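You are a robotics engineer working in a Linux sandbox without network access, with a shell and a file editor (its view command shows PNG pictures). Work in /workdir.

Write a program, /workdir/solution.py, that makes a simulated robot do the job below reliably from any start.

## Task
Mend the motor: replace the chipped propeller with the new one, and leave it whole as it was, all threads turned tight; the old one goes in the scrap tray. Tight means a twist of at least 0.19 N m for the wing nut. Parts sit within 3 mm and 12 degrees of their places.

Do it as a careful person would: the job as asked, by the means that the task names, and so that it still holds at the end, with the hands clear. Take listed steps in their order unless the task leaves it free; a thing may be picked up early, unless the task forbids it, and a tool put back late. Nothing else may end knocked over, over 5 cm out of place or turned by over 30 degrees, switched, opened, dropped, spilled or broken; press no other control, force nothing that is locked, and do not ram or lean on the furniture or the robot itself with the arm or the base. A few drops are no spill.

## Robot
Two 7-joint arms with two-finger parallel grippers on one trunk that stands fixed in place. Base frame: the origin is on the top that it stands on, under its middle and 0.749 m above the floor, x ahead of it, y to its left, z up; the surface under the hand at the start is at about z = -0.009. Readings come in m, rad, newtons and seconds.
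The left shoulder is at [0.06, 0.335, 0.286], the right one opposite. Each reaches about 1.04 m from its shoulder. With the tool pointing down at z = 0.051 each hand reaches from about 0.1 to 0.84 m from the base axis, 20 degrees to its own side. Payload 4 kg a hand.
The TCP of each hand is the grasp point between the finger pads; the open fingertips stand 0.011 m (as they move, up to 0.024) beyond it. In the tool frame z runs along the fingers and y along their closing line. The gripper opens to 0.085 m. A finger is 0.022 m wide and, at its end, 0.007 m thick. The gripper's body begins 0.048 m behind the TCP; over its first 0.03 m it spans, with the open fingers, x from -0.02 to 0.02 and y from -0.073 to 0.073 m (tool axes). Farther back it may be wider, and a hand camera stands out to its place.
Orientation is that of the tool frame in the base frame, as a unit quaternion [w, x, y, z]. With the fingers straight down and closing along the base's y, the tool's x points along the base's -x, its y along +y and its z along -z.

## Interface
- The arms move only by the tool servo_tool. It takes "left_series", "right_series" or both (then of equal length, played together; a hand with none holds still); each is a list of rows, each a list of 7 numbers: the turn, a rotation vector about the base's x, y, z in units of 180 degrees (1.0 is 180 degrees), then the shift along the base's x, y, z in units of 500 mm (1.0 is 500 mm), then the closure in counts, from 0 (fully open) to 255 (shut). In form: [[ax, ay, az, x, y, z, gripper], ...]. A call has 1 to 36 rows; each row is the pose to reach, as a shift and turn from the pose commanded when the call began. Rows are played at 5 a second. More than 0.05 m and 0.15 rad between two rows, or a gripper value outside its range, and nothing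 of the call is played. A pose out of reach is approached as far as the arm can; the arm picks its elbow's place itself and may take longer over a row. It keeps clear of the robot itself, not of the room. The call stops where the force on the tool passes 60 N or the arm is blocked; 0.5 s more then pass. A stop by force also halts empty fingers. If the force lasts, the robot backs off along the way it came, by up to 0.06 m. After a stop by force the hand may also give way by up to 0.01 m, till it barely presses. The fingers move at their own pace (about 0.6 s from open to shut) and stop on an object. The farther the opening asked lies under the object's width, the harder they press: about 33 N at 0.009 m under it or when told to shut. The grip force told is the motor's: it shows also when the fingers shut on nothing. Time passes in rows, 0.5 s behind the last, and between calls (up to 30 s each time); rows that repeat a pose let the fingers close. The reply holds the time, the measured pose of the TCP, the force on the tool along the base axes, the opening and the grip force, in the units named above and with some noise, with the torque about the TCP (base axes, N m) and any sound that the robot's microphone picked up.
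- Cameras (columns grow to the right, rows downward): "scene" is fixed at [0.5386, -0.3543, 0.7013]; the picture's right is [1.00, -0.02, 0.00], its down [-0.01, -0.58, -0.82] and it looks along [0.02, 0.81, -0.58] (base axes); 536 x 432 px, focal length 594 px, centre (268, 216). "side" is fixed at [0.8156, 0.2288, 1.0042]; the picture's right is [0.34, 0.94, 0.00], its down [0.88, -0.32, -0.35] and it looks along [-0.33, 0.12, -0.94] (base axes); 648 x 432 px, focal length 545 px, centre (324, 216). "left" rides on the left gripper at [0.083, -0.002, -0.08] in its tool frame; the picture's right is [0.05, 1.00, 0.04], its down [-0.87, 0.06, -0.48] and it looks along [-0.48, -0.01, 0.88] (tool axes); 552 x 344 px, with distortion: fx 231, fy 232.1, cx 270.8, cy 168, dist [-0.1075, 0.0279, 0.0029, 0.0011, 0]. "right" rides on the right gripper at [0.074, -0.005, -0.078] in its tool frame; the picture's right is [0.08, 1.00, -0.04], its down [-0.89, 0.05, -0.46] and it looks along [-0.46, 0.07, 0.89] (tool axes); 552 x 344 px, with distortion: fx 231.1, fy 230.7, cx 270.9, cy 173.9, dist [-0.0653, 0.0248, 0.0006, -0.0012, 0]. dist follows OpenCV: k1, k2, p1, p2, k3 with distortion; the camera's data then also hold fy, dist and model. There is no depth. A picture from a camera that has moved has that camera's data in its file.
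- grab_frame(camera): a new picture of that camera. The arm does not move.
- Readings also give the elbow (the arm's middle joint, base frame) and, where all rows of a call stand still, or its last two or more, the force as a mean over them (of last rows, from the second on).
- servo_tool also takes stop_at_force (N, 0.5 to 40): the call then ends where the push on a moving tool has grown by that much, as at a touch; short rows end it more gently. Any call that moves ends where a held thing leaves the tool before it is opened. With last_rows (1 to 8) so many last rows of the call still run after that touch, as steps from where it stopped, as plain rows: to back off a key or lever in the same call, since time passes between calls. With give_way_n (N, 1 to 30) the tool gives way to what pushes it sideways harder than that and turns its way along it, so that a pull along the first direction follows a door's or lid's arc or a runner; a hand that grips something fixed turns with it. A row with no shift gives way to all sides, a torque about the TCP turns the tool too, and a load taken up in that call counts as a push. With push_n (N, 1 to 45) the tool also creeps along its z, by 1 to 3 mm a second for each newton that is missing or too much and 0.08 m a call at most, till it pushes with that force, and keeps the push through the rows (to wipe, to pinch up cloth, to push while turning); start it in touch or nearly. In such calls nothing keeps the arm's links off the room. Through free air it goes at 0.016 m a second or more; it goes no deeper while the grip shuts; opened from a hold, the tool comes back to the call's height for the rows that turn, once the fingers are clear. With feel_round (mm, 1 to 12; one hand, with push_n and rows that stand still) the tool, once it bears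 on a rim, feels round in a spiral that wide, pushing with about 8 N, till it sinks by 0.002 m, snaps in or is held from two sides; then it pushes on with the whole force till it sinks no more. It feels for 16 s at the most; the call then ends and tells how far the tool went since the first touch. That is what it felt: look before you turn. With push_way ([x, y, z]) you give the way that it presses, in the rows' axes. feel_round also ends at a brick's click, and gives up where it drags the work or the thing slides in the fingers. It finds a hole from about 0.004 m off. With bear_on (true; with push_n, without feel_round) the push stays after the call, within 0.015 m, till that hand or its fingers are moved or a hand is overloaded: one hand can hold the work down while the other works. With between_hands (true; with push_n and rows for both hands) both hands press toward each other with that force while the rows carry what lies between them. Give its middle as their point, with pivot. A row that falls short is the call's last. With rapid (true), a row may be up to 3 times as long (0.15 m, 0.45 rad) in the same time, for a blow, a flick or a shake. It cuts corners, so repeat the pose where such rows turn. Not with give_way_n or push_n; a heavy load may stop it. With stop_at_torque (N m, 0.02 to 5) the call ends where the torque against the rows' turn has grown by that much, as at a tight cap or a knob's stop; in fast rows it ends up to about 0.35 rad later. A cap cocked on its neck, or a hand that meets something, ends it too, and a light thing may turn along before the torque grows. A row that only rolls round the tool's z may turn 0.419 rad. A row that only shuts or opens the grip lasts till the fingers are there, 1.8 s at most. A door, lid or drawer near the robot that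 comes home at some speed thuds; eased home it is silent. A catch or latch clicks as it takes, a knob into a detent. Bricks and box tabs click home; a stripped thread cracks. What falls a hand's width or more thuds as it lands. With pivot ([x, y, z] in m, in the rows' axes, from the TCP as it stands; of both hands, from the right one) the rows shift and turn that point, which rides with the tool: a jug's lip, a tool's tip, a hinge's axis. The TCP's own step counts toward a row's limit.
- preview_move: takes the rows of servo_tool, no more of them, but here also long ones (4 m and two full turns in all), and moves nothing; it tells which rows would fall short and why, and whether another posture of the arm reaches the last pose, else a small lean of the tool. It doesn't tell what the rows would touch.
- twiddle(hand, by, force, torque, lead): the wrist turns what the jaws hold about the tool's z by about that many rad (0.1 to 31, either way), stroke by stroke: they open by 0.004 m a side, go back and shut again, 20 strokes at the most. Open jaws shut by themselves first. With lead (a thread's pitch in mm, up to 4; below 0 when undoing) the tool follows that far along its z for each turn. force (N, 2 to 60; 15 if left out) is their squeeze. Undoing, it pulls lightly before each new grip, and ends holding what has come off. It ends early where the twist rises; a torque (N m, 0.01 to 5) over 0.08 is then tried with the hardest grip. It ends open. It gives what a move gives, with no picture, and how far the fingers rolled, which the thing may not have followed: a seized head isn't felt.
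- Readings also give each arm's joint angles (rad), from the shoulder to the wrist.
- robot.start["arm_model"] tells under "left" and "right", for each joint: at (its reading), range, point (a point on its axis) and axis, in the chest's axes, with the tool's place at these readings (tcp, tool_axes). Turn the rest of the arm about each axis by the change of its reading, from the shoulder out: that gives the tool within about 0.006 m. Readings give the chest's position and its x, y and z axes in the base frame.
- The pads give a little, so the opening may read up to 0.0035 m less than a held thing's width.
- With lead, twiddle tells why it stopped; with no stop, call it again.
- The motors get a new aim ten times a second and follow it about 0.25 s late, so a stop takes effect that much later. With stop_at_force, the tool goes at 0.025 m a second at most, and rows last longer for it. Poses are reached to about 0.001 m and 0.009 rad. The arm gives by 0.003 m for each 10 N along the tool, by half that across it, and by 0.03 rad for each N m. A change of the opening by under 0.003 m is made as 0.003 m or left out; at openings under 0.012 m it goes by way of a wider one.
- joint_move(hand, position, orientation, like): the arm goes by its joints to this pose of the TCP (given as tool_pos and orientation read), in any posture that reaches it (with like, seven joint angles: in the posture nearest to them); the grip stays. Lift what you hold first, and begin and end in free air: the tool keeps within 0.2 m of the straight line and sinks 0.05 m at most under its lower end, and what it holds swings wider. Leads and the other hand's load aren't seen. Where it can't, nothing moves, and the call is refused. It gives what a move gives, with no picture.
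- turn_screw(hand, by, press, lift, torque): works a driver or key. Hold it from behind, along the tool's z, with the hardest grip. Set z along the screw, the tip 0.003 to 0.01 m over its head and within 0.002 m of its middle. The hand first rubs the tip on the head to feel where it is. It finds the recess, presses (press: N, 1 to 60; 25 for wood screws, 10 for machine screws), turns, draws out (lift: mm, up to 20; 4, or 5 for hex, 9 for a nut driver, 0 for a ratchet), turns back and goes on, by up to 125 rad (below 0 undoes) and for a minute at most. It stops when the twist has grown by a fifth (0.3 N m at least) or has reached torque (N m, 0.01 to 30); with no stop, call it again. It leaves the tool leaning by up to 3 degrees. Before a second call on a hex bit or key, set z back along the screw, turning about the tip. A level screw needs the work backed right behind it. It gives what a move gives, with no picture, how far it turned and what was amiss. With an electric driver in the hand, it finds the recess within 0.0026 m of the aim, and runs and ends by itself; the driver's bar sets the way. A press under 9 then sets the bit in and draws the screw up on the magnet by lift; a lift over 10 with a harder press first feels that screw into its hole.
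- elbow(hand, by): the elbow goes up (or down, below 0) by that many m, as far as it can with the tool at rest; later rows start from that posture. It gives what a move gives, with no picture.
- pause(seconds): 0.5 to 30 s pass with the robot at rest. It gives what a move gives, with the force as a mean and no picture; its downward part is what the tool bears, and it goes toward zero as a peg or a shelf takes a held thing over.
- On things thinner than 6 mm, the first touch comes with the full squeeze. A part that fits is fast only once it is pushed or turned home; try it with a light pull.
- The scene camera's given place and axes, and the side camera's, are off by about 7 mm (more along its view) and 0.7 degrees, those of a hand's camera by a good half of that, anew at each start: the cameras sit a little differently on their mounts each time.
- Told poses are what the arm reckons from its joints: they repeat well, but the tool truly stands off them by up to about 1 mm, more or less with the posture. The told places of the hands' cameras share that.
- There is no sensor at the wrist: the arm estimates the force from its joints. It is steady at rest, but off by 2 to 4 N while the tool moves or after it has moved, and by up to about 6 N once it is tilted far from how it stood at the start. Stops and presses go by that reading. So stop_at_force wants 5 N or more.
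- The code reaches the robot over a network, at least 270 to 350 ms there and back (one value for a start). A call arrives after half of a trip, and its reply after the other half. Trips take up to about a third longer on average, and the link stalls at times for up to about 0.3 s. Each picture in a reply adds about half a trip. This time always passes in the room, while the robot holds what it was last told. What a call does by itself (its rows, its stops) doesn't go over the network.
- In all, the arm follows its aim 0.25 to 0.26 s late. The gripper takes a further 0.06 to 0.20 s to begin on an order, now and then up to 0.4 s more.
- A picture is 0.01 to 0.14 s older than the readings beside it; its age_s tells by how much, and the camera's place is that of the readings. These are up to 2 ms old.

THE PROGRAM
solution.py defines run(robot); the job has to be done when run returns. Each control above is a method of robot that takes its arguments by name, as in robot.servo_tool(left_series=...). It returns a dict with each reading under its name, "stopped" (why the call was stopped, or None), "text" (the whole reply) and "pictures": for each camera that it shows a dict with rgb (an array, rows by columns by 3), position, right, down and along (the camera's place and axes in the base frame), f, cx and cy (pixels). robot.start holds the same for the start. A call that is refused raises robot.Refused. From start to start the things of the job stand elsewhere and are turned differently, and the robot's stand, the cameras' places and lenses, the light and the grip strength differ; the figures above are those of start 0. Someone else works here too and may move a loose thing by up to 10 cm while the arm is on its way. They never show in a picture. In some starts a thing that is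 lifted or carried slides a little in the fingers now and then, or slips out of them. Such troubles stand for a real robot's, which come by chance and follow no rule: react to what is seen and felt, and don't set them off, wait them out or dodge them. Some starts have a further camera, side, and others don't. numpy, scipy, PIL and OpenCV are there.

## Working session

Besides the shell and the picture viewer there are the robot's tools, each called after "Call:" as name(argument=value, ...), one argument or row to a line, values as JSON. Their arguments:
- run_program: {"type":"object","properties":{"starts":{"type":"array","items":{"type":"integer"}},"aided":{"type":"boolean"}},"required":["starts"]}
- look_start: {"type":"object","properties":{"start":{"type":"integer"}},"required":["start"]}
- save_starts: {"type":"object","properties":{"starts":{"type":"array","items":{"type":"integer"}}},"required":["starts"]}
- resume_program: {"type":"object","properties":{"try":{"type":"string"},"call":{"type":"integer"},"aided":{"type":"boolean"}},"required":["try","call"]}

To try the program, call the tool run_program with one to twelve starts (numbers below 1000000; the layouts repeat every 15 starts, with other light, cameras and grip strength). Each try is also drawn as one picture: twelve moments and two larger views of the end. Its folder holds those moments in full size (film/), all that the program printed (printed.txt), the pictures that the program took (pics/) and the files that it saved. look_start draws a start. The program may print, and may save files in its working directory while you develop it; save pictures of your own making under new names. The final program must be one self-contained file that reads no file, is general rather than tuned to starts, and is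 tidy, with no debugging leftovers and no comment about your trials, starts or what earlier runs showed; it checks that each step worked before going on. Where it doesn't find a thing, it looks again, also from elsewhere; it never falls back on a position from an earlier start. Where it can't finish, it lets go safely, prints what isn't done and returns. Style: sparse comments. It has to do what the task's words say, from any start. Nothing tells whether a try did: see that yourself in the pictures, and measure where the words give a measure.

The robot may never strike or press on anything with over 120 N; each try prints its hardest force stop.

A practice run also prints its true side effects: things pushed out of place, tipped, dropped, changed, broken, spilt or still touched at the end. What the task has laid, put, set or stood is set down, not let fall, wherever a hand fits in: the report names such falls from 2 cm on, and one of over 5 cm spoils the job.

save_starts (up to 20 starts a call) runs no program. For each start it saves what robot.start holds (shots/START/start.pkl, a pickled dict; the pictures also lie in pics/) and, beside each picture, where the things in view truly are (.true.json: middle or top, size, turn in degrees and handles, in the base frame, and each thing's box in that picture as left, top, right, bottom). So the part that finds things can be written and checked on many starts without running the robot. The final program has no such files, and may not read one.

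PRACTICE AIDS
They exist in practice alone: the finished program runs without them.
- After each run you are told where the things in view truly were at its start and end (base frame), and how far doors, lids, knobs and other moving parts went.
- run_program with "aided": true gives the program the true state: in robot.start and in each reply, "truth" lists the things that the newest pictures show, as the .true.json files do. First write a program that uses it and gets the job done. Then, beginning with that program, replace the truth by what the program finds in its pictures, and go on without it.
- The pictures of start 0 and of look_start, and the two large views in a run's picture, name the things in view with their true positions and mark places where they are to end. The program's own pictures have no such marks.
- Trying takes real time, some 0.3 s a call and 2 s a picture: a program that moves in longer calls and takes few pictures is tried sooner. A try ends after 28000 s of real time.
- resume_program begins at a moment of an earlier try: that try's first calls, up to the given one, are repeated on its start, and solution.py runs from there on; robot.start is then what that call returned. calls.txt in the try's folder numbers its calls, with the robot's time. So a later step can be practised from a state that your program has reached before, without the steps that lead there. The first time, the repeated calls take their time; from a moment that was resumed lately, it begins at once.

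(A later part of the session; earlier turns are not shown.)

```bash
cd /workdir && sed -n 1,380p dev/p3_job.py
```

```text
class Part:
    """A loose part: its width in the fingers, its middle's depth beyond the TCP, the hand's yaws on it."""

    def __init__(self, name, shape, width, depth, sides, seat):
        self.name, self.shape, self.width, self.depth, self.sides = name, shape, width, depth, np.radians(sides)
        self.half, self.radius = shape.height / 2, np.hypot(*shape.points.T[:2]).max()
        self.seat = seat + self.half
        self.pose = None

    def stand(self, R):
        """How high its middle is over what it rests on."""
        return -np.min(self.shape.points @ R[2])

    def across(self, R):
        """Its width between the fingers when it is turned by R in the tool frame."""
        x, y, _ = R @ self.shape.points.T
        return np.ptp(y[np.abs(x) < 0.015])


CARRY = 0.182
EITHER_WAY = [rz(yaw) @ face for yaw in (0, PI) for face in turns_of(1, [0, PI])]
BY_BLADE = turn([PI / 2 + 0.27, 0, 0]) @ turn([0, -PI / 2, 0])
CELL = 0.005
# Knuckles, wrist and camera in the tool frame; the motor's outline with its blades along x.
HAND = np.array([box((-0.02, 0.02), (-0.073, 0.073), (-0.08, -0.045)),
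                 box((-0.042, 0.042), (-0.047, 0.047), (-0.33, -0.08)),
                 box((0.055, 0.105), (-0.024, 0.024), (-0.095, -0.068))])
MOTOR = np.vstack([ring(0.04, 0.04, 8), ring(0.04, 0.07, 8), [SHAFT_END * UP],
                   box((-0.095, -0.06, -0.02, 0.02, 0.06, 0.095), (-0.02, 0.02), (0.095,)),
                   box((-0.035, 0, 0.035), (-0.095, -0.065, 0.065, 0.095), (0.072,))])


def hand_pose(pose, grip):
    """The TCP's pose for a part's pose; grip is the part's pose in the tool frame."""
    R = pose.R @ grip.R.T
    return pose.p - R @ grip.p, R


def grip_on(pose, p, R):
    return Pose((pose.p - p) @ R, R.T @ pose.R)


class Job:
    def __init__(self, robot):
        self.robot = robot
        self.arms = [Arm(robot, side) for side in ("left", "right")]
        self.arm, self.helper = self.arms
        self.fix = np.zeros(6)
        self.nut = Part("wing nut", NUT, 0.044, 0.017, [0, 90, 180, 270], NUT_SEAT)
        self.washer = Part("washer", WASHER, 0.028, 0.0215, np.arange(0, 360, 30), WASHER_SEAT)
        self.old = Part("chipped propeller", PROPELLER, 0.052, 0.011, [-15, 15, 165, 195], PROPELLER_SEAT)
        self.new = Part("new propeller", PROPELLER, 0.052, 0.011, [-15, 15, 165, 195], PROPELLER_SEAT)
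        self.held = self.grip = self.girth = self.shaft = None

    # Seeing

    def look(self):
        arm = self.arm
        reply = self.robot.grab_frame(camera=arm.side)
        shot(self, reply)  #D
        return View(reply["pictures"][arm.side], self.fix, finger_boxes(arm.p, arm.R, arm.opening))

    def look_from(self, p, roll):
        self.arm.move(p, tool(self.arm.mid_yaw(p) + roll), rest=2)
        return self.look()

    def choose_arm(self, p):
        """Work with the arm that is nearer to p, and take the other out of its way."""
        self.arm, self.helper = sorted(self.arms, key=lambda arm: span(arm.shoulder, p))
        self.helper.step_aside()
        self.arm.hang_over(p)

    def likely_places(self):
        hands = {arm.side: finger_boxes(arm.p, arm.R, arm.opening) for arm in self.arms}
        yield from motor_places([View(picture, fingers=hands.get(camera, ()))
                                 for camera, picture in self.robot.start["pictures"].items()])[:3]
        for angle in (0.6, 1.1, 0.1, -0.6, -1.1):
            p = at(0.58 * heading(angle), 0.4)
            self.choose_arm(p)
            yield from motor_places([self.look_from(p, roll) for roll in (-PI / 2, PI / 2)])[:2]

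    def find_motor(self):
        """Pictures of the motor from all round, with the rough poses of its nut and propeller."""
        for near in self.likely_places():
            if min(span(arm.shoulder, near) for arm in self.arms) > 0.68:
                continue
            self.choose_arm(near)
            way = 1 if self.arm.roll_now() > 0 else -1
            views = [self.look_from(at(near, 0.315), way * roll) for roll in (2.1, 0, -2.1)]
            found = next(filter(None, (motor_in(view, near) for view in views)), None)
            if found:
                p = found[0].p
                outward = heading(bearing(p - self.arm.shoulder))
                for roll, aside in ((-PI / 2, 0.05), (-PI / 2, 0), (0, 0), (PI / 2, 0), (PI / 2, 0.05)):
                    views.append(self.look_from(p + aside * outward + (0.052 + 0.6 * aside) * UP, way * roll))
                return (views, *found)
        raise Failed("the motor is nowhere in sight")

    def survey(self):
        views, nut, old = self.find_motor()
        arm = self.arm
        fix, nut = calibrate(views, nut, 0.01)
        saw('cal0', 'wing nut', nut)  #D

        # The fingertips on the wings give the height, which the pictures leave open.
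        arm.move(nut.p + 0.05 * UP, tool(self.wing_yaw(nut, PI / 4)), width=0.028)
        arm.move(nut.p + 0.016 * UP, speed=0.008, rest=0, stop_at_force=6)
        show(arm, 'touch %s' % arm.read('joint angles'))  #D
        rise = arm.p[2] - tip_length(arm.opening) - self.nut.half - nut.p[2]
        if not arm.reply["stopped"] or rise > 0.02:
            raise Failed("the wing nut is not where it was seen")
        arm.move(arm.p + 0.02 * UP)
        self.fix, nut = calibrate(views, Pose(nut.p + rise * UP, nut.R), 1e-4,
                                  fix + np.r_[views[0].axes[2] * rise, 0, 0, 0])
        self.nut.pose = nut
        self.old.pose = old = fit(PROPELLER, views, Pose(nut.p - 0.0375 * UP, old.R), ON_SHAFT)
        self.bench = old.p[2] - self.old.seat
        self.shaft, self.pin = at(nut.p, self.bench), yaw_of(old)
        self.motor = self.shaft + MOTOR @ rz(self.pin).T
        self.washer.pose = self.shaft_goals(self.washer)[0]
        self.slant = arm.slant(self.shaft + (self.nut.seat + self.nut.depth) * UP)
        saw('cal', 'wing nut', nut); saw('cal', 'chipped propeller', old); log('bench', self.bench, 'fix', self.fix.round(4), 'slant', np.degrees(turn_vector(self.slant)).round(1))  #D

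        self.tray = self.tray_in(views[:3]) or self.search(self.tray_in, self.shaft, "scrap tray")
        self.new.pose = self.part_in(self.new, views[:3])
        if not self.new.pose:
            self.find(self.new)
        saw('cal', 'scrap tray', self.tray); saw('cal', 'new propeller', self.new.pose)  #D
        self.map_bench(views[:3])

    def tray_in(self, views):
        peaks = [peak for view in views
                 for peak in outline_peaks(TRAY, view, at(view.eye, self.bench + 0.02), 0.42, 0.004, turns_of(45), 2)]
        tray = best_fit(TRAY, views, [Pose(at(peak.p, self.bench + 0.011), peak.R) for peak in peaks], LEVEL)
        return tray if tray.score > 0.35 else None

    def part_in(self, part, views):
        """The pose of a part, lying about in any way or back on the shaft, if the pictures show it."""
        z = self.bench + part.half + 0.003
        other = {self.old: self.new, self.new: self.old}.get(part)
        guesses = [Pose(view.on_level(view.project(guess.p), z + up), guess.R)
                   for view in views for guess in sightings(part.shape, view, z) for up in (0, 0.014)]
        guesses = [guess for guess in guesses if not other or span(guess.p, other.pose.p) > 0.04]
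        poses = [self.at_rest(part, best_fit(part.shape, views, group, LOOSE))
                 for group in ([g for g in guesses if is_flat(g)], [g for g in guesses if not is_flat(g)])]
        if part.pose and span(part.pose.p, self.shaft) < 0.02:
            poses.append(self.on_shaft(part, views, turns_of(20), part.seat + np.array([0, 0.008])))
        for pose in poses: saw('part_in', part.name, pose)  #D
        return max((pose for pose in poses if pose.score > self.proof_needed(part, pose)),
                   key=lambda pose: pose.score - self.proof_needed(part, pose), default=None)

    def proof_needed(self, part, pose):
        """The score that a sighting must have; much else looks like a washer, above all like one on its rim."""
        if part is not self.washer:
            return 0.45
        aloft = abs(pose.p[2] - part.stand(pose.R) - self.bench) > 0.004
        return 0.56 + (0.07 + 0.1 * aloft) * (not is_flat(pose))

    def at_rest(self, part, pose):
        """Take a pose that is all but flat as flat, and one that is all but on the bench as on it."""
        p, R, score = pose
        if part.radius * np.hypot(*R[:2, 2]) < 0.0035:
            R = swing(R[:, 2], np.sign(R[2, 2]) * UP) @ R
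            if p[2] < self.bench + part.half + 0.005:
                p = at(p, self.bench + part.half)
        return Pose(p, R, score)

    def search(self, finder, near, name):
        """Look all round from over a place and from beside it, until the finder has something."""
        arm = self.arm
        for p in at(near, self.bench) + np.vstack([0.22 * UP, 0.32 * UP, ring(0.2, 0.32, 4)]):
            if arm.room(p, DOWN) > 0.01:
                arm.move(at(arm.p, p[2]))
                way = 1 if arm.roll_now() > 0 else -1
                found = finder([self.look_from(p, way * roll) for roll in (2.1, 0, -2.1)])
                if found:
                    return found
        raise Failed(f"the {name} is nowhere in sight")

    def find(self, part):
        self.rise()
        self.arm.jaws(0.085)
        near = part.pose.p if part.pose else self.shaft
        part.pose = self.search(lambda views: self.part_in(part, views), near, part.name)

    def map_bench(self, views):
        """Note for each cell round the motor how far it lies inside the bare bench."""
        plans = [view.plan(self.shaft, 0.45, CELL) for view in views]
        self.grid = grid = plans[0][2]
        sample = footprint(grid, self.new.pose, 0.12, 0.08)
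        bare, blocked = np.zeros_like(sample), np.zeros_like(sample)
        for image, valid, _ in sorted(plans, key=lambda plan: -np.sum(plan[1] & sample)):
            if np.sum(valid & sample) > 50:
                cells = bare_bench(image, valid & sample)
                bare, blocked = bare | valid & cells, blocked | valid & ~cells
                sample = bare & ~blocked
        free = ndimage.binary_opening(bare & ~blocked & ~footprint(grid, self.tray, 0.07, 0.13), iterations=2)
        labels, _ = ndimage.label(free)
        round_motor = np.linalg.norm(grid - self.shaft, axis=2) < 0.11
        free &= np.isin(labels, labels[round_motor | footprint(grid, self.new.pose, 0.08, 0.06)])
        self.inside = CELL * (ndimage.distance_transform_edt(free) - ndimage.distance_transform_edt(~free))

    def bare_round(self, p):
        cell = np.round((p - self.grid[0, 0])[:2] / CELL).astype(int)
        return self.inside[tuple(np.clip(cell, 0, len(self.grid) - 1))]

    def on_shaft(self, part, views, turns, heights):
        """The pose of a part that sits on the shaft at about one of some heights."""
        return best_fit(part.shape, views, [Pose(self.shaft + z * UP, R) for z in heights for R in turns], ON_SHAFT)

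    # Gripping and carrying

    def strain(self, pose, grip):
        """How awkward it is to hold a part in a pose: for the joints, and for keeping off the things about."""
        p, R = hand_pose(pose, grip)
        roll = abs(self.arm.roll(p, bearing(R[:, 1]) - PI / 2))
        corners = p + HAND @ R.T
        heights = corners[..., 2].min(1) - self.bench
        motor = (self.motor - p) @ R
        gap = np.maximum(HAND[:, :1] - motor, motor - HAND[:, -1:]).max(2).min()
        overhang = sum(max(0, -self.bare_round(middle)) for middle in corners.mean(1)[heights < 0.15])
        lean = np.arccos(np.clip(-R[2, 2], -1, 1))
        return (200 * max(0, 0.008 - self.arm.room(p, R)) + 0.05 * roll + 10 * max(0, roll - 2.5)
                + 0.5 * lean * (1 + lean) + 100 * max(0, 0.015 - min(gap, heights.min())) + 3 * overhang)

    def easiest(self, goals, grip):
        """The cost of the goal that is easiest to reach and most upright, and that goal."""
        return min(((self.strain(goal, grip) + 2 * tilt_of(goal), goal) for goal in goals),
                   key=lambda option: option[0], default=(0, None))

    def grip_option(self, part, R, least_depth, blocked):
        """The cost and the grip for a hand turned by R; blocked tells on which lines the tips met things, how high."""
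        bottom, top = part.pose.p[2] - part.stand(part.pose.R), part.pose.p[2] + part.stand(-part.pose.R)
        heights = [z for line, z in blocked if abs(R[:, 1] @ line) > 0.8]
        floor = max([bottom] + [z for z in heights if z < top - 0.0045])
        width = part.across(R.T @ part.pose.R)
        spare = part.pose.p[2] - floor - 0.001 - tip_droop(R, width)
        grip = Pose(max(least_depth, tip_length(width) + spare / R[2, 2]) * UP, R.T @ part.pose.R)
        hindered = sum(2 if z > floor else 0.5 for z in heights)
        return self.strain(part.pose, grip) + 30 * grip.p[2] + hindered + (width < part.width - 0.005), grip

    def choose_grip(self, part, goals, blocked=()):
        """The way to hold a part that suits both where it is and where it goes."""
        on_side = part.shape is not PROPELLER and 0.6 < tilt_of(part.pose) < 2.9
        sides = bearing(part.pose.R[2]) + np.array([0, PI]) if on_side else part.sides
        leans = [lean for lean in np.radians(np.arange(-180, 180, 3))
                 if part.shape is not PROPELLER or abs(np.sin(lean)) < 0.46]
        turns = [part.pose.R @ tool(side, lean) for side in sides for lean in leans]
        options = [self.grip_option(part, R, 0 if on_side else part.depth, blocked) for R in turns if R[2, 2] < -0.45]
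        _, grip = min(options, key=lambda option: option[0] + self.easiest(goals, option[1])[0], default=(0, None))
        if not grip or self.arm.room(*hand_pose(part.pose, grip)) < 0:
            raise Failed(f"the {part.name} lies out of reach")
        return grip

    def check_hold(self):
        arm = self.arm
        if self.held and (arm.opening < self.girth - 0.008 or "left the tool" in (arm.reply["stopped"] or "")):
            show(self.arm, 'DROPPED')  #D
            self.held.pose = self.held_pose()
            self.let_go()
            raise Lost

    def held_pose(self):
        return Pose(self.arm.p + self.arm.R @ self.grip.p, self.arm.R @ self.grip.R)

    def go(self, p, R=None, **options):
        stopped = self.arm.move(p, R, **options)
        show(self.arm, 'go')  #D
        self.check_hold()
        if self.arm.reply["stopped"] and "stop_at_force" not in options:
            raise Failed(f"the arm was stopped: {stopped}")
        return stopped

    def lower(self, p, R, force=7):
        """Go slowly down toward a pose; True if something was met on the way."""
        return bool(self.go(p, R, speed=0.012, rest=0, stop_at_force=force))

    def rise(self):
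        p, top = self.arm.aim[0], self.bench + CARRY
        if p[2] < top - 0.005:
            self.go(at(p, top), speed=0.05 if span(p, self.shaft) < 0.02 else 0.12, rest=0)

    def go_over(self, p, R, width=None):
        """Go at carrying height; where the straight way passes too near the shoulder, by a wider one."""
        arm = self.arm
        self.rise()
        for _ in range(3):
            self.go(at(p, self.bench + CARRY), R, width=width, speed=0.15)
            if span(arm.p, p) < 0.01:
                return
            self.go(arm.p + 0.08 * heading(bearing(arm.p - arm.shoulder)))
        raise Failed("the arm cannot reach")

    def close_on(self, part, grip):
        girth, opened = part.across(grip.R), self.arm.width
        self.arm.jaws(0)
        show(self.arm, 'closed')  #D
        if abs(self.arm.opening - girth) > 0.0035:
            self.arm.jaws(opened)
            return False
        self.held, self.grip, self.girth = part, grip, girth
        return True

    def let_go(self):
        self.held = None
        self.arm.jaws(self.girth + 0.016)

    def regard(self):
        """See how the held part lies in the fingers now; most likely it has only slid down or turned."""
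        self.check_hold()
        arm, shape, held, views = self.arm, self.held.shape, self.held_pose(), [self.look()]
        slid = best_fit(shape, views, [Pose(held.p - drop * UP, held.R @ rz(yaw))
                                       for drop in (0, 0.004) for yaw in (0, -0.13, 0.13)], SLID)
        tipped = best_fit(shape, views, [Pose(slid.p + x * arm.R[:, 0], turn(tip * arm.R[:, 1]) @ slid.R)
                                         for x in (-0.004, 0, 0.004) for tip in (-0.25, 0, 0.25)], IN_HAND, arm.R)
        seen = tipped if tipped.score > slid.score + 0.1 else slid
        saw('regard', self.held.name, seen); log('   shift', ((seen.p - held.p) @ arm.R * 1e3).round(1), 'turn', np.degrees(turn_vector(seen.R @ held.R.T) @ arm.R).round(1), 'TIPPED' if seen is tipped else '')  #D
        if seen.score > 0.4:
            self.grip = grip_on(seen, arm.p, arm.R)

    def is_mounted(self, part):
        return span(part.pose.p, self.shaft) < 0.004

    def still_there(self, part):
        """Look at a part again; False if it is not where it should be."""
        flat = is_flat(part.pose) and part.pose.p[2] < self.bench + part.half + 0.005
        slack = ON_SHAFT if self.is_mounted(part) else LEVEL if flat else LOOSE
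        pose = self.at_rest(part, fit(part.shape, [self.look()], part.pose, slack))
        saw('again', part.name, pose)  #D
        if pose.score > 0.35:
            part.pose = pose
        return pose.score > 0.35

    def reach_for(self, part, grip, blocked):
        """Bring the open fingers round a part, looking at it on the way, and close them; True if they hold it."""
        arm = self.arm
        p, R = hand_pose(part.pose, grip)
        self.go_over(p - 0.11 * R[:, 2], R, width=part.across(grip.R) + (0.012 if blocked else 0.024))
        for back, options in ((0.055, {"speed": 0.12}), (0, {"speed": 0.025, "stop_at_force": 8})):
            if not self.still_there(part):
                return False
            p, R = hand_pose(part.pose, grip)
            stopped = arm.move(p - back * R[:, 2], R, **options)
            show(arm, 'reach')  #D
            if stopped:
                break
        else:
            if not self.still_there(part):
                return False
            arm.settle(*hand_pose(part.pose, grip))
        if stopped or not self.close_on(part, grip):
            blocked.append((R[:, 1], arm.tips))
            log('   BLOCKED at', round((arm.tips - self.bench) * 1e3, 1))  #D
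        self.go(arm.p - 0.055 * R[:, 2], speed=0.12, rest=0)
        return bool(self.held)

    def pick_up(self, part, goals):
        """Take a part from where it lies, following it if it is moved meanwhile."""
        blocked = []
        for attempt in range(7):
            if attempt and not self.still_there(part):
                self.find(part)
            if tilt_of(part.pose) > 0.6:
                goals = () if part.shape is PROPELLER else self.bench_goals(part)
            if self.reach_for(part, self.choose_grip(part, goals, blocked), blocked):
                return
        raise Failed(f"the {part.name} could not be picked up")

    def turn_over(self, part):
        """Have the other hand take the held propeller by a blade, roll it over and give it back."""
        helper, middle = self.helper, at([0.42, 0], self.bench + 0.38)
        above = at(self.arm.p, middle[2])
        offered = rz(bearing(helper.shoulder - middle)) @ turn([0, -PI / 4, 0])
        _, pose = self.easiest([Pose(middle, offered @ R) for R in EITHER_WAY], self.grip)
        self.go(above)
        self.go(*hand_pose(pose, self.grip))
        self.regard()
        p, R = hand_pose(pose, self.grip)
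        self.go(p, R, speed=0.025)
        pinch, clear = (middle + out * offered[:, 0] for out in (0.078, 0.15))
```

```bash
cd /workdir && sed -n 381,900p dev/p3_job.py
```

```text
        try:
            helper.move(clear, offered @ BY_BLADE, width=0.04)
            show(helper, 'helper')  #D
            helper.move(pinch, speed=0.04)
            helper.jaws(0)
            show(helper, 'helper'); self.look()  #D
            if helper.opening < 0.001:
                raise Failed(f"the {part.name} could not be turned over")
            self.let_go()
            self.go(p - 0.06 * R[:, 2])
            helper.spin(pinch, offered @ BY_BLADE @ rz(PI))
            show(helper, 'helper')  #D
            part.pose = pose = Pose(middle, pose.R @ turn([PI, 0, 0]))
            self.go(p, speed=0.025, stop_at_force=10)
            if not self.close_on(part, grip_on(pose, p, R)):
                raise Lost
        finally:
            helper.jaws(0.04)
            helper.move(clear)
            helper.step_aside()
            show(helper, 'helper')  #D
        self.regard()
        self.go(above, tool(self.arm.mid_yaw(above)))

    def fetch(self, part, goals):
        """Take a part that lies about; one that is tumbled or hemmed in is first set right on the open bench."""
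        for _ in range(5):
            self.pick_up(part, goals)
            askew = PI - tilt_of(self.grip)
            firm = self.grip.p[2] < part.depth + 0.004 and self.girth > part.width - 0.005
            if part is self.new and firm and askew > PI / 2:
                return self.turn_over(part)
            if part is self.old or firm and askew < (0.07 if part is self.nut else 0.5):
                return
            self.park(part)
        raise Failed(f"the {part.name} cannot be set the right way up")

    def work_round(self, p, R, push, radius, twist=0.0):
        """Circle round the line through p with a light push along it, to free a part that catches on the shaft."""
        centre = at(p, self.arm.p[2] + push)
        angles = np.linspace(0, 2 * PI, 25 if twist else 9)
        self.arm.play([(centre + radius * heading(a), rz(twist * np.sin(a)) @ R) for a in angles] + [(centre, R)])
        show(self.arm, 'WORKED')  #D
        self.check_hold()

    def draw_up(self, p, R):
        """Slide the held part up and off the shaft."""
        for attempt in range(8):
            if not self.go(at(p, self.bench + CARRY), R, speed=0.025, stop_at_force=8 + 4 * attempt):
                return
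            self.work_round(p, R, 0.0025, 0.001 + 0.0002 * attempt)
        raise Failed(f"the {self.held.name} does not come off the shaft")

    def pull_off(self, part, goals):
        grip = self.choose_grip(part, goals)
        p, R = hand_pose(part.pose, grip)
        self.go_over(p, R, width=part.width + 0.022)
        self.go(p + 0.025 * UP, R, speed=0.08)
        self.arm.settle(p + 0.025 * UP, R, 0.001)
        self.go(p, R, speed=0.02, stop_at_force=8)
        if self.arm.p[2] > p[2] + 0.002 or not self.close_on(part, grip):
            raise Lost
        self.draw_up(p, R)

    def set_down(self, goal):
        """Lower the held part into a pose until it bears; False if it does not bear there."""
        self.go(*hand_pose(Pose(goal.p + 0.035 * UP, goal.R), self.grip), speed=0.12)
        self.regard()
        p, R = hand_pose(goal, self.grip)
        self.go(p + 0.03 * UP, R, speed=0.05)
        if self.lower(p - 0.01 * UP, R) and self.arm.p[2] < p[2] + 0.005:
            self.let_go()
        self.rise()
        return not self.held

    def bench_goals(self, part):
        """Poses for a part on the bare bench near the motor, within easy reach and clear of the other things."""
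        def distance(p):
            return np.linalg.norm((self.grid - p)[..., :2], axis=2)

        clear = self.inside
        for other in {self.nut, self.washer, self.old, self.new} - {part}:
            clear = np.minimum(clear, distance(other.pose.p) - max(other.radius, 0.03))
        away, out = distance(self.shaft), distance(self.arm.shoulder)
        cost = np.where((away > 0.13) & (out > 0.28) & (out < 0.66) & (clear > max(part.radius, 0.025)),
                        away + 0.3 * np.abs(self.grid[..., 1]) - 5 * np.minimum(clear, 0.06), np.inf)
        if np.isinf(cost.min()):
            raise Failed("there is no free place on the bench")
        spot = self.grid[np.unravel_index(np.argmin(cost), cost.shape)]
        turns = [rz(back) @ R for back in (0, PI) for R in turns_of(6, np.arange(4) * PI / 2)]
        outward = heading(bearing(spot - self.arm.shoulder))
        return [Pose(spot + part.stand(R) * UP, R) for R in turns
                if R[:, 2] @ outward < 0.5 and self.bare_round(spot + 0.13 * R[:, 2]) > 0]

    def looks_bare(self, spot):
        view, held, shape = self.look(), self.held_pose(), self.held.shape
        view.fingers += [held.p + 1.1 * shape.points[piece] @ held.R.T for piece in shape.pieces]
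        image, valid, _ = view.plan(spot, 0.025, CELL)
        valid = ndimage.binary_erosion(valid, iterations=2, border_value=1)
        log('spot', spot.round(3), 'clear', self.bare_round(spot), 'valid', valid.mean(), valid.any() and np.mean(valid & ~bare_bench(image, valid)))  #D
        return not valid.any() or np.mean(valid & ~bare_bench(image, valid)) < 0.1

    def park(self, part):
        for _ in range(5):
            _, goal = self.easiest(self.bench_goals(part), self.grip)
            spot = at(goal.p, self.bench)
            self.go_over(*hand_pose(goal, self.grip))
            if self.looks_bare(spot) and self.set_down(goal):
                part.pose = goal
                return
            self.inside = np.minimum(self.inside, np.linalg.norm(self.grid - spot, axis=2) - 0.03)
        raise Failed(f"the {part.name} could not be set down")

    # The steps of the job

    def transfer(self, part, put, goals=()):
        """Take a part and put it somewhere; look for it and begin again if it does not end there."""
        keep(self, put.__name__.strip("<>") + '_' + part.name)  #D
        for _ in range(6):
            with suppress(Lost):
                log('== take', part.name)  #D
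                if not self.is_mounted(part):
                    self.fetch(part, goals)
                elif part is self.nut:
                    self.undo_nut()
                else:
                    self.pull_off(part, goals)
                log('== put', part.name)  #D
                put(part)
                if self.still_there(part):
                    return
            print(f"The {part.name} is not where it should be; looking for it.")
            keep(self, 'drop%d' % self.arm.reply['time'])  #D
            self.find(part)
        raise Failed(f"the {part.name} keeps getting away")

    def tray_goals(self):
        p = at(self.tray.p, self.bench + 0.003 + self.old.half)
        return [Pose(p, self.tray.R @ rz(PI / 2) @ R) for R in EITHER_WAY]

    def shaft_goals(self, part):
        yaws = self.pin + (np.array([0, PI]) if part.shape is PROPELLER else np.arange(12) * PI / 6)
        return [Pose(self.shaft + part.seat * UP, rz(yaw)) for yaw in yaws]

    def scrap(self, part):
        for _ in range(4):
            _, goal = self.easiest(self.tray_goals(), self.grip)
            self.go_over(*hand_pose(goal, self.grip))
            tray = fit(TRAY, [self.look()], self.tray, LEVEL)
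            saw('tray', 'scrap tray', tray)  #D
            if tray.score > 0.2 and span(tray.p, self.tray.p) < 0.012 and self.set_down(goal):
                part.pose = goal
                return
            self.tray = self.search(self.tray_in, self.shaft, "scrap tray")
        raise Failed("the chipped propeller could not be set down in the tray")

    def onto_shaft(self, goal):
        """Bring the held part down over the shaft's end; returns the hand's pose for the goal, and if it is on."""
        arm, part = self.arm, self.held
        self.go_over(*hand_pose(goal, self.grip))
        self.regard()
        p, R = hand_pose(goal, self.grip)
        end = p[2] + SHAFT_END + part.half - part.seat
        entered = end - (0.001 if part is self.nut else 0.0035)
        self.go(at(p, end + 0.008), R, speed=0.04)
        arm.settle(at(p, end + 0.008), R)
        self.lower(p - 0.006 * UP, R)
        log('past end', part.name, round((end - arm.p[2]) * 1e3, 1))  #D
        if arm.p[2] > entered:
            self.work_round(p, R, -0.002, 0.0012)
            self.lower(p - 0.006 * UP, R)
        if arm.p[2] > entered:
            arm.play([arm.aim] * 3, push_n=10, feel_round=5, push_way=[0, 0, -1])
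            show(self.arm, 'FEEL')  #D
            p = at(arm.p, p[2]) if arm.p[2] < entered else p
            self.lower(p - 0.006 * UP, R)
        return p, R, arm.p[2] < entered

    def mount(self, part):
        """Slide the held part down to its seat; if it will not go, set it aside to be gripped afresh."""
        _, goal = self.easiest(self.shaft_goals(part), self.grip)
        p, R, entered = self.onto_shaft(goal)
        for attempt in range(6 * entered):
            held = self.held_pose()
            felt = held.p[2] - goal.p[2]
            if felt < 0.012:
                seen = self.on_shaft(part, [self.look()], [rz(yaw_of(held))], [part.seat + felt / 2])
                saw('mounted', part.name, seen); log('over seat', round((seen.p[2] - goal.p[2]) * 1e3, 1), round((held.p[2] - goal.p[2]) * 1e3, 1))  #D
                if seen.p[2] - goal.p[2] < (0.003 if felt < 0.002 else 0.002):
                    part.pose = goal
                    self.let_go()
                    return self.rise()
            on_pin = felt < 0.012 and part is self.new
            self.work_round(p, R, -0.0025, 0.001 + 0.0002 * attempt, 0.08 * attempt * on_pin)
            self.lower(p - 0.006 * UP, R, 7 + 3 * attempt)
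        self.draw_up(p, R)
        self.park(part)
        raise Lost

    def wing_yaw(self, nut, roll):
        """The hand's yaw for gripping the nut by its wing tips, as near to a roll of the wrist as may be."""
        wanted = self.arm.mid_yaw(nut.p) + roll
        return wanted + wrap(yaw_of(nut) + PI / 2 - wanted, PI)

    def grip_wings(self, roll):
        """Take the nut on the shaft by its wing tips."""
        nut, grip = self.nut, Pose(self.nut.depth * UP, tool(PI / 2).T)
        for attempt in range(3):
            pose = Pose(at(self.shaft, nut.pose.p[2]), self.slant @ rz(self.wing_yaw(nut.pose, roll) - PI / 2))
            p, R = hand_pose(pose, grip)
            if np.linalg.norm(self.arm.p - p) > 0.006:
                self.go_over(p, R, width=nut.width + 0.018)
                self.go(p, R, speed=0.025, stop_at_force=8)
            else:
                self.arm.spin(p, R)
            self.arm.settle(p, R, 0.001)
            if self.close_on(nut, grip):
                nut.pose = pose
                return
            self.rise()
            self.see_nut()
        raise Failed("the wing nut cannot be gripped")

    def see_nut(self):
        """Check on the nut on the shaft; returns how far it stands over its seat."""
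        nut = self.nut
        for _ in range(2):
            seen = self.on_shaft(nut, [self.look()], rz(yaw_of(nut.pose)) @ turns_of(6), [nut.pose.p[2] - self.bench])
            saw('nut', 'wing nut', seen); log('   height', round((nut.pose.p[2] - self.bench - nut.seat) * 1e3, 1), 'seen', round((seen.p[2] - self.bench - nut.seat) * 1e3, 1))  #D
            if seen.score > 0.4:
                nut.pose = Pose((nut.pose.p + seen.p) / 2, seen.R)
                return nut.pose.p[2] - self.bench - nut.seat
            self.rise()
        raise Lost

    def turn_nut(self, angle, step, **options):
        """Turn the held nut about the shaft, following its thread; True if the turn was stopped."""
        p, R = self.nut.pose[:2]
        angles = np.linspace(0, angle, int(np.ceil(abs(angle) / step)) + 1)[1:]
        stopped = self.arm.play([hand_pose(Pose(p + PITCH * a / (2 * PI) * UP, R @ rz(a)), self.grip)
                                 for a in [*angles, angle]], **options)
        show(self.arm, 'turned')  #D
        if stopped:
            angle += wrap(yaw_of(self.held_pose()) - bearing((R @ rz(angle))[:, 0]) + angle / 2) - angle / 2
        self.nut.pose = Pose(p + PITCH * angle / (2 * PI) * UP, R @ rz(angle))
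        return bool(stopped)

    def nut_is_fast(self):
        """Try the held nut with a light pull."""
        p, R = hand_pose(self.nut.pose, self.grip)
        z = self.arm.p[2]
        self.go(at(p, z + 0.0035), R, speed=0.01)
        log('   pulled', round((self.arm.p[2] - z) * 1e3, 1))  #D
        if self.arm.p[2] > z + 0.0007:
            return False
        self.go(at(p, z), R, speed=0.04, rest=0)
        return True

    def undo_nut(self):
        height = self.nut.pose.p[2] - self.bench - self.nut.seat
        for _ in range(24):
            self.grip_wings(-1.0)
            self.turn_nut(PI / 2 - self.arm.roll_now(), 0.38)
            if height > 0.005 and not self.nut_is_fast():
                return self.draw_up(*self.arm.aim)
            self.let_go()
            height = self.see_nut()
        raise Failed("the wing nut does not come off")

    def start_nut(self, nut):
        """Set the held nut on the shaft and turn it until the thread holds it."""
        for attempt in range(5):
            wings = (tool(self.arm.mid_yaw(self.shaft) + 2.4) @ self.grip.R)[:, 0]
            R = self.slant @ rz(bearing(wings))
            self.onto_shaft(Pose(self.shaft + nut.seat * UP, R))
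            nut.pose = Pose(self.shaft if attempt % 2 == 0 else self.held_pose().p, R)
            for _ in range(2):
                nut.pose = Pose(at(nut.pose.p, self.held_pose().p[2] - 0.002), nut.pose.R)
                self.turn_nut(-2.4, 0.14, stop_at_torque=0.45)
            if self.nut_is_fast():
                nut.pose = Pose(at(self.shaft, self.held_pose().p[2]), nut.pose.R)
                return self.let_go()
        raise Failed("the wing nut does not take the thread")

    def let_go_of_twist(self):
        """The twist that the hand had on the nut, from what is lost of it on letting go."""
        before = self.arm.read("moment")[2]
        self.let_go()
        log('   twist', round(before - self.arm.read("moment")[2], 2))  #D
        return before - self.arm.read("moment")[2]

    def screw_on(self, nut):
        """Run the nut down by half turns, then tighten it in small steps until it stays behind the fingers."""
        self.start_nut(nut)
        twist = 0.0
        for _ in range(40):
            turned_to = yaw_of(nut.pose)
            height = self.see_nut()
            if twist > 0.33 and wrap(yaw_of(nut.pose) - turned_to, PI) > 0.04 and height < 0.0025:
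                return self.rise()
            snug = twist > 0.16
            self.grip_wings(max(self.arm.roll_now(), -0.5) if snug else 1.0)
            if not snug:
                step, torque = (0.1, 0.27) if height < 0.0025 else (0.38, 0.45)
                snug = self.turn_nut(-PI / 2 - self.arm.roll_now(), step, stop_at_torque=torque)
            if snug:
                self.turn_nut(-0.1, 0.035)
            twist = self.let_go_of_twist()
        raise Failed("the wing nut does not get tight")

    def check_tray(self):
        self.go(at(self.old.pose.p, self.bench + 0.25))
        if not self.still_there(self.old):
            self.find(self.old)
            self.tray = self.search(self.tray_in, self.tray.p, "scrap tray")
        if not footprint(self.old.pose.p, self.tray, 0.035, 0.04):
            self.transfer(self.old, self.scrap, self.tray_goals())

    def withdraw(self):
        """Leave the work with an empty hand; what it holds is set down, or left on the shaft if it sticks there."""
        arm = self.arm
        with suppress(Failed, Lost, self.robot.Refused):
            if self.held and not self.go(at(arm.p, self.bench + CARRY), speed=0.025, stop_at_force=10):
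                self.park(self.held)
        with suppress(self.robot.Refused):
            if self.held:
                arm.move(at(arm.p, self.bench), speed=0.02, stop_at_force=7)
                self.let_go()
            arm.move(at(arm.p, max(arm.p[2], 0.3)), speed=0.05)

    def steps(self):
        nut, washer, old, new = self.nut, self.washer, self.old, self.new
        return [("find the motor", self.survey),
                ("take off the wing nut", lambda: self.transfer(nut, self.park)),
                ("take off the washer", lambda: self.transfer(washer, self.park)),
                ("scrap the chipped propeller", lambda: self.transfer(old, self.scrap, self.tray_goals())),
                ("fit the new propeller", lambda: self.transfer(new, self.mount, self.shaft_goals(new))),
                ("fit the washer", lambda: self.transfer(washer, self.mount, self.shaft_goals(washer))),
                ("screw the wing nut tight", lambda: self.transfer(nut, self.screw_on)),
                ("check the scrap tray", self.check_tray)]


def run(robot):
    job = Job(robot)
    steps = job.steps()
    try:
        while steps:
            steps[0][1]()
            steps.pop(0)
        print("The propeller is replaced and the wing nut is tight.")
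    except (Failed, robot.Refused) as error:
        print(f"Stopped: {error}. Not done: {', '.join(name for name, _ in steps)}.")
    job.withdraw()
```

View /workdir/start0/pics/000_scene.png

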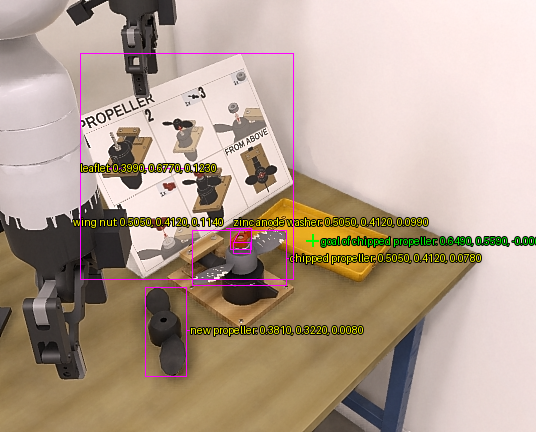

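```bash
cd /workdir && cat dev/dbg.py dev/x5.py dev/x6.py dev/ed.py ev.sh lg.sh lg2.sh lg3.sh leaf.py dev/base.py; ls runs | tail -20
```

```text
import pickle
np.set_printoptions(suppress=True,linewidth=250)
_log=open('log.txt','w'); _shots=[]; _truth={}
def log(*a): print(*a,file=_log,flush=True)
def show(a,tag):
    y,l=split(a.R)
    log('  ',tag,'t=%.1f'%a.reply['time'],'p',a.p,'err',((a.p-a.aim[0])*1000).round(1),'yaw %.1f roll %.2f'%(np.degrees(y),a.roll_now()),'lean',np.degrees(l[:2]).round(1),'F',a.read('force'),'Mz',a.read('moment')[2],'open',a.opening,str(a.reply['stopped'] or '')[:130],
      [l[:200] for l in a.reply['text'].split('\n') if not l.startswith(('left_','right_','chest','time','left joints','right joints','stopped'))] or '')
def shot(job,g):
    a=job.arm
    _truth.clear(); _truth.update({t['name']:t for t in g.get('truth') or []})
    _shots.append(dict(side=a.side,p=a.p,R=a.R,opening=a.opening,fix=job.fix,truth=g.get('truth'),bench=getattr(job,'bench',None),shaft=getattr(job,'shaft',None),time=a.reply['time']))
    pickle.dump(_shots,open('meta.pkl','wb'))
def saw(tag,name,f):
    if f is None: return log(tag,name,'#%d'%(len(_shots)-1),'None')
    t=_truth.get({'washer':'zinc anode washer'}.get(name,name))
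    e='' if not t else 'ERR %s yaw %.1f tilt %s'%(((f.p-(t.get('centre') or t['top']))*1e3).round(1),np.degrees(wrap(yaw_of(f)-np.radians(t['yaw'] or 0),PI)),t.get('tilt'))
    log(tag,name,'#%d'%(len(_shots)-1),f.p.round(4),'yaw %.1f tilt %.1f score %.2f'%(np.degrees(yaw_of(f)),np.degrees(np.arccos(np.clip(f.R[2,2],-1,1))),f.score),e)


def keep(job,tag):
    def plain(v):
        if isinstance(v,Pose): return ('Pose',tuple(v))
        if isinstance(v,(Part,Arm)): return ('ref',getattr(v,'name',None) or v.side)
        return v
    d=dict(job={k:plain(v) for k,v in job.__dict__.items() if k not in('robot','arms','nut','washer','old','new','parts')},
           parts={k:plain(getattr(job,k).pose) for k in('nut','washer','old','new')},arms=[(a.aim,a.width) for a in job.arms],model=job.robot.start['arm_model'],time=job.arm.reply['time'])
    pickle.dump(d,open('state_%s.pkl'%tag.replace(' ','_'),'wb')); log('STATE',tag,'t=%.1f'%job.arm.reply['time'],job.arm.read('joint angles'))
def restore(robot,path):
    d=pickle.load(open(path,'rb')); robot.start['arm_model']=d['model']; job=Job(robot)
    refs={getattr(v,'name',None) or v.side:v for v in [job.nut,job.washer,job.old,job.new,*job.arms]}
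    def back(v):
        if isinstance(v,tuple) and isinstance(v[0],str): return Pose(*v[1]) if v[0]=='Pose' else refs[v[1]]
        return v
    for k,v in d['job'].items(): setattr(job,k,back(v))
    for k,v in d['parts'].items(): getattr(job,k).pose=back(v)
    job.helper=[a for a in job.arms if a is not job.arm][0]
    for a,(aim,w) in zip(job.arms,d['arms']): a.aim,a.width=aim,w
    return job


_run=run
def run(robot):
    rng=np.random.default_rng(int(abs(robot.start['left_tool_pos'][0]*1e4+robot.start['right_tool_pos'][2]*1e7)))
    S=dict(left=None,job=None)
    play=Arm.play; transfer=Job.transfer
    def my_transfer(self,part,*a):
        S['job']=self; S['left']=rng.uniform(0.05,0.25) if self.is_mounted(part) else rng.uniform(0.12,0.16+span(part.pose.p,self.shaft)*0.9)
        return transfer(self,part,*a)
    def my_play(self,poses,**o):
        job=S['job']
        if job and job.held and S['left'] is not None and self is job.arm and not (job.held is job.nut and span(self.p,job.shaft)<0.01 and poses[-1][0][2]<job.bench+0.16):
            last=self.aim[0]
            for k,row in enumerate(poses):
                S['left']-=np.linalg.norm(row[0]-last); last=row[0]
                if S['left']<0:
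                    S['left']=None
                    play(self,poses[:k+1],**o); play(self,[(*self.aim,job.held.width+0.004)]); play(self,[(*self.aim,0)])
                    print('FORCED',job.held.name,'%.0f s, %.0f mm from shaft, %.0f up'%(self.reply['time'],1e3*span(self.p,job.shaft),1e3*(self.p[2]-job.bench)))
                    return None
        return play(self,poses,**o)
    Arm.play=my_play; Job.transfer=my_transfer
    _run(robot)
def run(robot):
    import glob,re
    t=robot.start['time']; best=None
    for f in glob.glob('/workdir/runs/*/state_drop*.pkl'):
        d=pickle.load(open(f,'rb'))
        if abs(d['time']-t)<0.05: best=f
    job=restore(robot,best)
    name=re.findall(r'The (.*) is not where.*\nSTATE '+best.split('state_')[1][:-4],open(best.split('state_')[0]+'log.txt').read())[0]
    part={p.name:p for p in(job.nut,job.washer,job.old,job.new)}[name]
    job.girth=part.width; job.let_go()
    try:
        job.find(part)
        if part is job.old: job.transfer(part,job.scrap,job.tray_goals())
        elif part is job.new: job.transfer(part,job.mount,job.shaft_goals(part))
        else: job.transfer(part,job.park)
        print('OK',name)
    except (Failed,robot.Refused) as e: print('FAILED',e)
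    job.withdraw()
import re
class F:
    def __init__(s,p): s.p='/workdir/dev/'+p; s.t=open(s.p).read()
    def rep(s,a,b):
        assert s.t.count(a)==1,(s.t.count(a),a); s.t=s.t.replace(a,b); s.save()
    def method(s,name,new,ind='    '):
        m=re.search(r'^%sdef %s\(.*?(?=^%s[^ \n]|^[^ \n]|\Z)'%(ind,name,ind),s.t,re.S|re.M); assert m,name
        tail='\n'*(len(m.group(0))-len(m.group(0).rstrip('\n')))
        s.t=s.t[:m.start()]+(new.strip('\n')+tail if new else '')+s.t[m.end():]; s.save()
    def func(s,name,new): s.method(name,new,'')
    def save(s): open(s.p,'w').write(s.t)
#!/bin/bash
# short event summary of runs
for d in runs/$1_*; do echo "## $d"; grep -hE "twist|DROPPED|FEEL|TIPPED|out of reach" $d/log.txt | awk '/twist/{t=t" "$2; next} /out of reach/{o++; next} {print substr($0,1,110)} END{n=split(t,a," "); printf "   twists"; for(i=n-3;i<=n;i++) printf " %s",a[i]; print "  oor",o+0}' ; echo "   worked $(grep -c WORKED $d/log.txt) mounted: $(grep -h '^mounted' $d/log.txt | sed 's/.*score \([0-9.]*\).*/\1/' | tr '\n' ' ') seat: $(grep -h '^over seat' $d/log.txt | cut -d' ' -f3,4 | tr '\n' ',') minagain $(grep -h '^again' $d/log.txt | sed 's/.*score \([0-9.]*\).*/\1/' | sort | head -2 | tr '\n' ' ') minnut $(grep -h '^nut' $d/log.txt | sed 's/.*score \([0-9.]*\).*/\1/' | sort | head -1) minregard $(grep -h '^regard' $d/log.txt | sed 's/.*score \([0-9.]*\).*/\1/' | sort | head -1)"; done
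#!/bin/bash
sed 's/err \[[^]]*\] //; s/F \[[^]]*\] //; s/lean \[[^]]*\] //; s/; the commanded.*//; s/stopped in row/row/; s/(left hand): //; s/(right hand): //; s/the force on the tool changed by as much as was asked/force/' | cut -c1-200
#!/bin/bash
sed 's/; the commanded.*//; s/the force on the tool changed by as much as was aske.*/force/; s/stopped in row/row/; s/(left hand): //; s/(right hand): //; s/the held thing left.*/LEFT/' | cut -c1-190
#!/bin/bash
./lg2.sh | sed 's/err \[[^]]*\] //; s/Mz [^ ]* //; s/ERR.*tilt/T/; s/  */ /g' | grep -E "part_in|closed|regard|force|BLOCK|DROP|LEFT|blocked|reach.*reach|^==" | cut -c1-150
import pickle,sys,glob
for d in sorted(glob.glob('runs/'+sys.argv[1]+'*')):
    last={}
    for i,s in enumerate(pickle.load(open(f'{d}/meta.pkl','rb'))):
        for t in s['truth'] or []:
            if t['name'] in('leaflet','scrap tray','yellow plug') and 'centre' in t:
                c=(t['centre'],t['yaw']); o=last.setdefault(t['name'],c)
                if max(abs(a-b) for a,b in zip(c[0],o[0]))>0.002: print(d,i,round(s['time'],1),t['name'],o,'->',c); last[t['name']]=c
import os; os.environ['OMP_NUM_THREADS']='1'; os.environ['OPENBLAS_NUM_THREADS']='1'
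import sys,json,time; sys.path.insert(0,'dev')
from data import *
for _f in ['p0_head','p1a_view','p1b_find','p2_arm']: exec(compile(open(f'dev/{_f}.py').read(),f'dev/{_f}.py','exec'))
np.set_printoptions(suppress=True,linewidth=200)
from PIL import Image
def shots(d):
    M=pickle.load(open(d+'/meta.pkl','rb'))
    fs=[f for f in sorted(glob.glob(d+'/pics/*.png'),key=lambda f:int(os.path.basename(f).split('_')[0])) if not os.path.basename(f).startswith('000')][-len(M):]
    for m,f in zip(M,fs): m['file']=f; m['T']={t['name']:t for t in m['truth'] or [] if 'centre' in t}
    return M
def view(m):
    pic=json.load(open(m['file'][:-3]+'json')); pic['rgb']=np.array(Image.open(m['file']).convert('RGB'))
    return View(pic,m['fix'],finger_boxes(m['p'],m['R'],m['opening']))
027_start113
027_start114
027_start126
027_start191
027_start221
027_start251
027_start29
028_start0
028_start3
028_start5
029_start115
029_start116
029_start117
029_start118
029_start119
029_start120
030_start115
031_start116
032_start118
033_start119
```

```bash
cd /workdir && for n in 01 02 03; do python3 leaf.py $n 2>/dev/null | cut -c1-200 | awk '{k=$1" "$4; if(c[k]++<2) print}'; done | head -40; cat runs/029_start115/printed.txt | tail -20; cat shots/0/pics/000_scene.true.json | head -c 2500
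```

```text
runs/021_start11 20 158.5 leaflet ([0.516, -0.246, 0.131], -80.0) -> ([0.501, -0.252, 0.131], -77.0)
runs/021_start11 22 181.4 leaflet ([0.501, -0.252, 0.131], -77.0) -> ([0.495, -0.267, 0.131], -76.0)
runs/029_start115 67 607.0 scrap tray ([0.604, 0.547, 0.001], 43.0) -> ([0.592, 0.559, 0.001], 57.0)
runs/029_start120 43 415.4 scrap tray ([0.649, 0.559, 0.002], 54.0) -> ([0.65, 0.561, 0.002], 54.0)
runs/030_start115 17 542.8 leaflet ([0.36, 0.69, 0.123], 52.0) -> ([0.266, 0.723, 0.123], 35.0)
runs/030_start115 24 580.9 leaflet ([0.266, 0.723, 0.123], 35.0) -> ([0.262, 0.734, 0.123], 37.0)
runs/031_start116 20 405.9 leaflet ([0.516, -0.246, 0.131], -80.0) -> ([0.548, -0.246, 0.131], -79.0)
FORCED wing nut 224 s, 38 mm from shaft, 182 up
FORCED washer 344 s, 162 mm from shaft, 141 up
FORCED chipped propeller 421 s, 89 mm from shaft, 181 up
Stopped: the chipped propeller could not be picked up. Not done: scrap the chipped propeller, fit the new propeller, fit the washer, screw the wing nut tight, check the scrap tray.
{"time_s": 0.0, "things": [{"name": "new propeller", "centre": [0.381, 0.322, 0.008], "size": [0.196, 0.052, 0.034], "yaw": -70.0, "tilt": 0, "foot_top_z": [-0.009, 0.025], "box": [145, 287, 186, 376]}, {"name": "zinc anode washer", "centre": [0.505, 0.412, 0.099], "size": [0.028, 0.028, 0.009], "yaw": 46.0, "tilt": 0, "foot_top_z": [0.095, 0.104], "box": [233, 242, 250, 253]}, {"name": "wing nut", "centre": [0.505, 0.412, 0.114], "size": [0.044, 0.022, 0.021], "yaw": 46.0, "tilt": 0, "foot_top_z": [0.104, 0.125], "box": [230, 228, 251, 249]}, {"name": "chipped propeller", "centre": [0.505, 0.412, 0.078], "size": [0.196, 0.052, 0.034], "yaw": 46.0, "tilt": 0, "foot_top_z": [0.061, 0.095], "box": [192, 230, 286, 285]}, {"name": "scrap tray", "top":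 [0.649, 0.559, -0.006], "size": [0.12, 0.24], "yaw": 54.0}, {"name": "leaflet", "centre": [0.399, 0.677, 0.123], "size": [0.42, 0.193, 0.265], "yaw": 47.0, "tilt": 0, "foot_top_z": [-0.009, 0.256], "box": [80, 53, 293, 279]}, {"name": "yellow plug", "centre": [0.092, 0.183, -0.002], "size": [0.016, 0.016, 0.042], "yaw": 9.0, "tilt": 90, "foot_top_z": [-0.012, 0.008]}]}
```

```bash
cd /workdir && cat dev/t_part.py dev/data.py; nproc
```

```text
exec(open('dev/base.py').read())
import re
from multiprocessing import Pool
exec(compile(''.join(l for l in open('dev/p3_job.py') if not l.rstrip().endswith('#D')),'p3','exec'))
class Rb: start=pickle.load(open('shots/0/start.pkl','rb'))
def one(d):
    M=shots(d); out=[]
    if len(M)<10: return out
    ev=sorted({(m.group(1),int(m.group(2))) for m in re.finditer(r'^part_in (.*?) #(\d+)',open(d+'/log.txt').read(),re.M)},key=lambda e:e[1])
    for name,i in ev:
        ms=M[:3] if i==7 else M[i-2:i+1]
        for m in ms: m['fix']=M[-1]['fix']
        V=[view(m) for m in ms]; T={}
        for m in ms: T.update(m['T'])
        job=Job(Rb); job.bench=M[-1]['bench']; job.shaft=M[-1]['shaft']
        for p in (job.old,job.new):
            if p.name!=name: p.pose=Pose(np.array(T.get(p.name,{'centre':[9,9,9]})['centre']),np.eye(3))
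        part={p.name:p for p in(job.nut,job.washer,job.old,job.new)}[name]
        got=[]; ar=job.at_rest; job.at_rest=lambda a,b:(got.append(b),ar(a,b))[1]
        t0=time.process_time(); r=job.part_in(part,V); t0=time.process_time()-t0
        if i==7:
            tr=job.tray_in(V); out.append(("tray",span(tr.p,T["scrap tray"]["centre"])<0.006,round(tr.score,2),d[5:],i,True,[span(tr.p,T["scrap tray"]["centre"])]))
        g=got[0]; t=T.get({'washer':'zinc anode washer'}.get(name,name))
        e=np.linalg.norm(g.p-t['centre'])*1e3 if t else 999
        out.append((name,e<5,round(g.score,2),d[5:],i,bool(r),[round(Edges(v,part.shape,g.p,g.R,2).score(g.p,g.R),2) for v in V],round((g.p[2]-job.bench-part.stand(g.R))*1e3,1),round(t0,1)))
    return out
ds=[d for d in sorted(glob.glob('runs/01[89]_*')+glob.glob('runs/02[37]_*')) if '023_start111' not in d]
R=sum(Pool(2).map(one,ds),[])
for name in {r[0] for r in R}:
    for ok in (True,False):
        a=sorted((r for r in R if r[:2]==(name,ok)),reverse=not ok); print(name,ok,len(a))
        for r in a[:5]: print('    ',*r[2:6],np.array(r[6]),*r[7:])
import pickle,glob,re,numpy as np,cv2
def load(pat='runs/01[01]_start*'):
    out={}
    for d in sorted(glob.glob(pat)):
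        out[int(re.findall(r'start(\d+)',d)[0])]=pickle.load(open(d+'/shots.pkl','rb'))
    return dict(sorted(out.items()))
def sheet(ims,cols,path):
    h=max(i.shape[0] for i in ims);w=max(i.shape[1] for i in ims)
    M=np.zeros((h*((len(ims)+cols-1)//cols),w*cols,3),np.uint8)
    for k,i in enumerate(ims):
        if i.ndim==2: i=np.dstack([i]*3)
        M[k//cols*h:k//cols*h+i.shape[0],k%cols*w:k%cols*w+i.shape[1]]=np.clip(i,0,255)
    cv2.imwrite(path,M[:,:,::-1])
def overlay(v,shape,p,R,half=45,k=4):
    c=v.project(p+R@shape.points.mean(0)); o=np.round(c).astype(int)-half
    im=cv2.warpAffine(v.rgb*(0.6+0.4*v.clear()[...,None]),np.array([[k,0,-o[0]*k],[0,k,-o[1]*k]],float),(int(2*half*k),int(2*half*k)),flags=cv2.INTER_CUBIC)
    P=shape.outline(v,p,R)[0]
    for q in v.project(p+P@R.T): cv2.circle(im,tuple(np.round((q-o)*k).astype(int)),1 if k>2 else 0,(0,255,0),-1)
    return im
2
```

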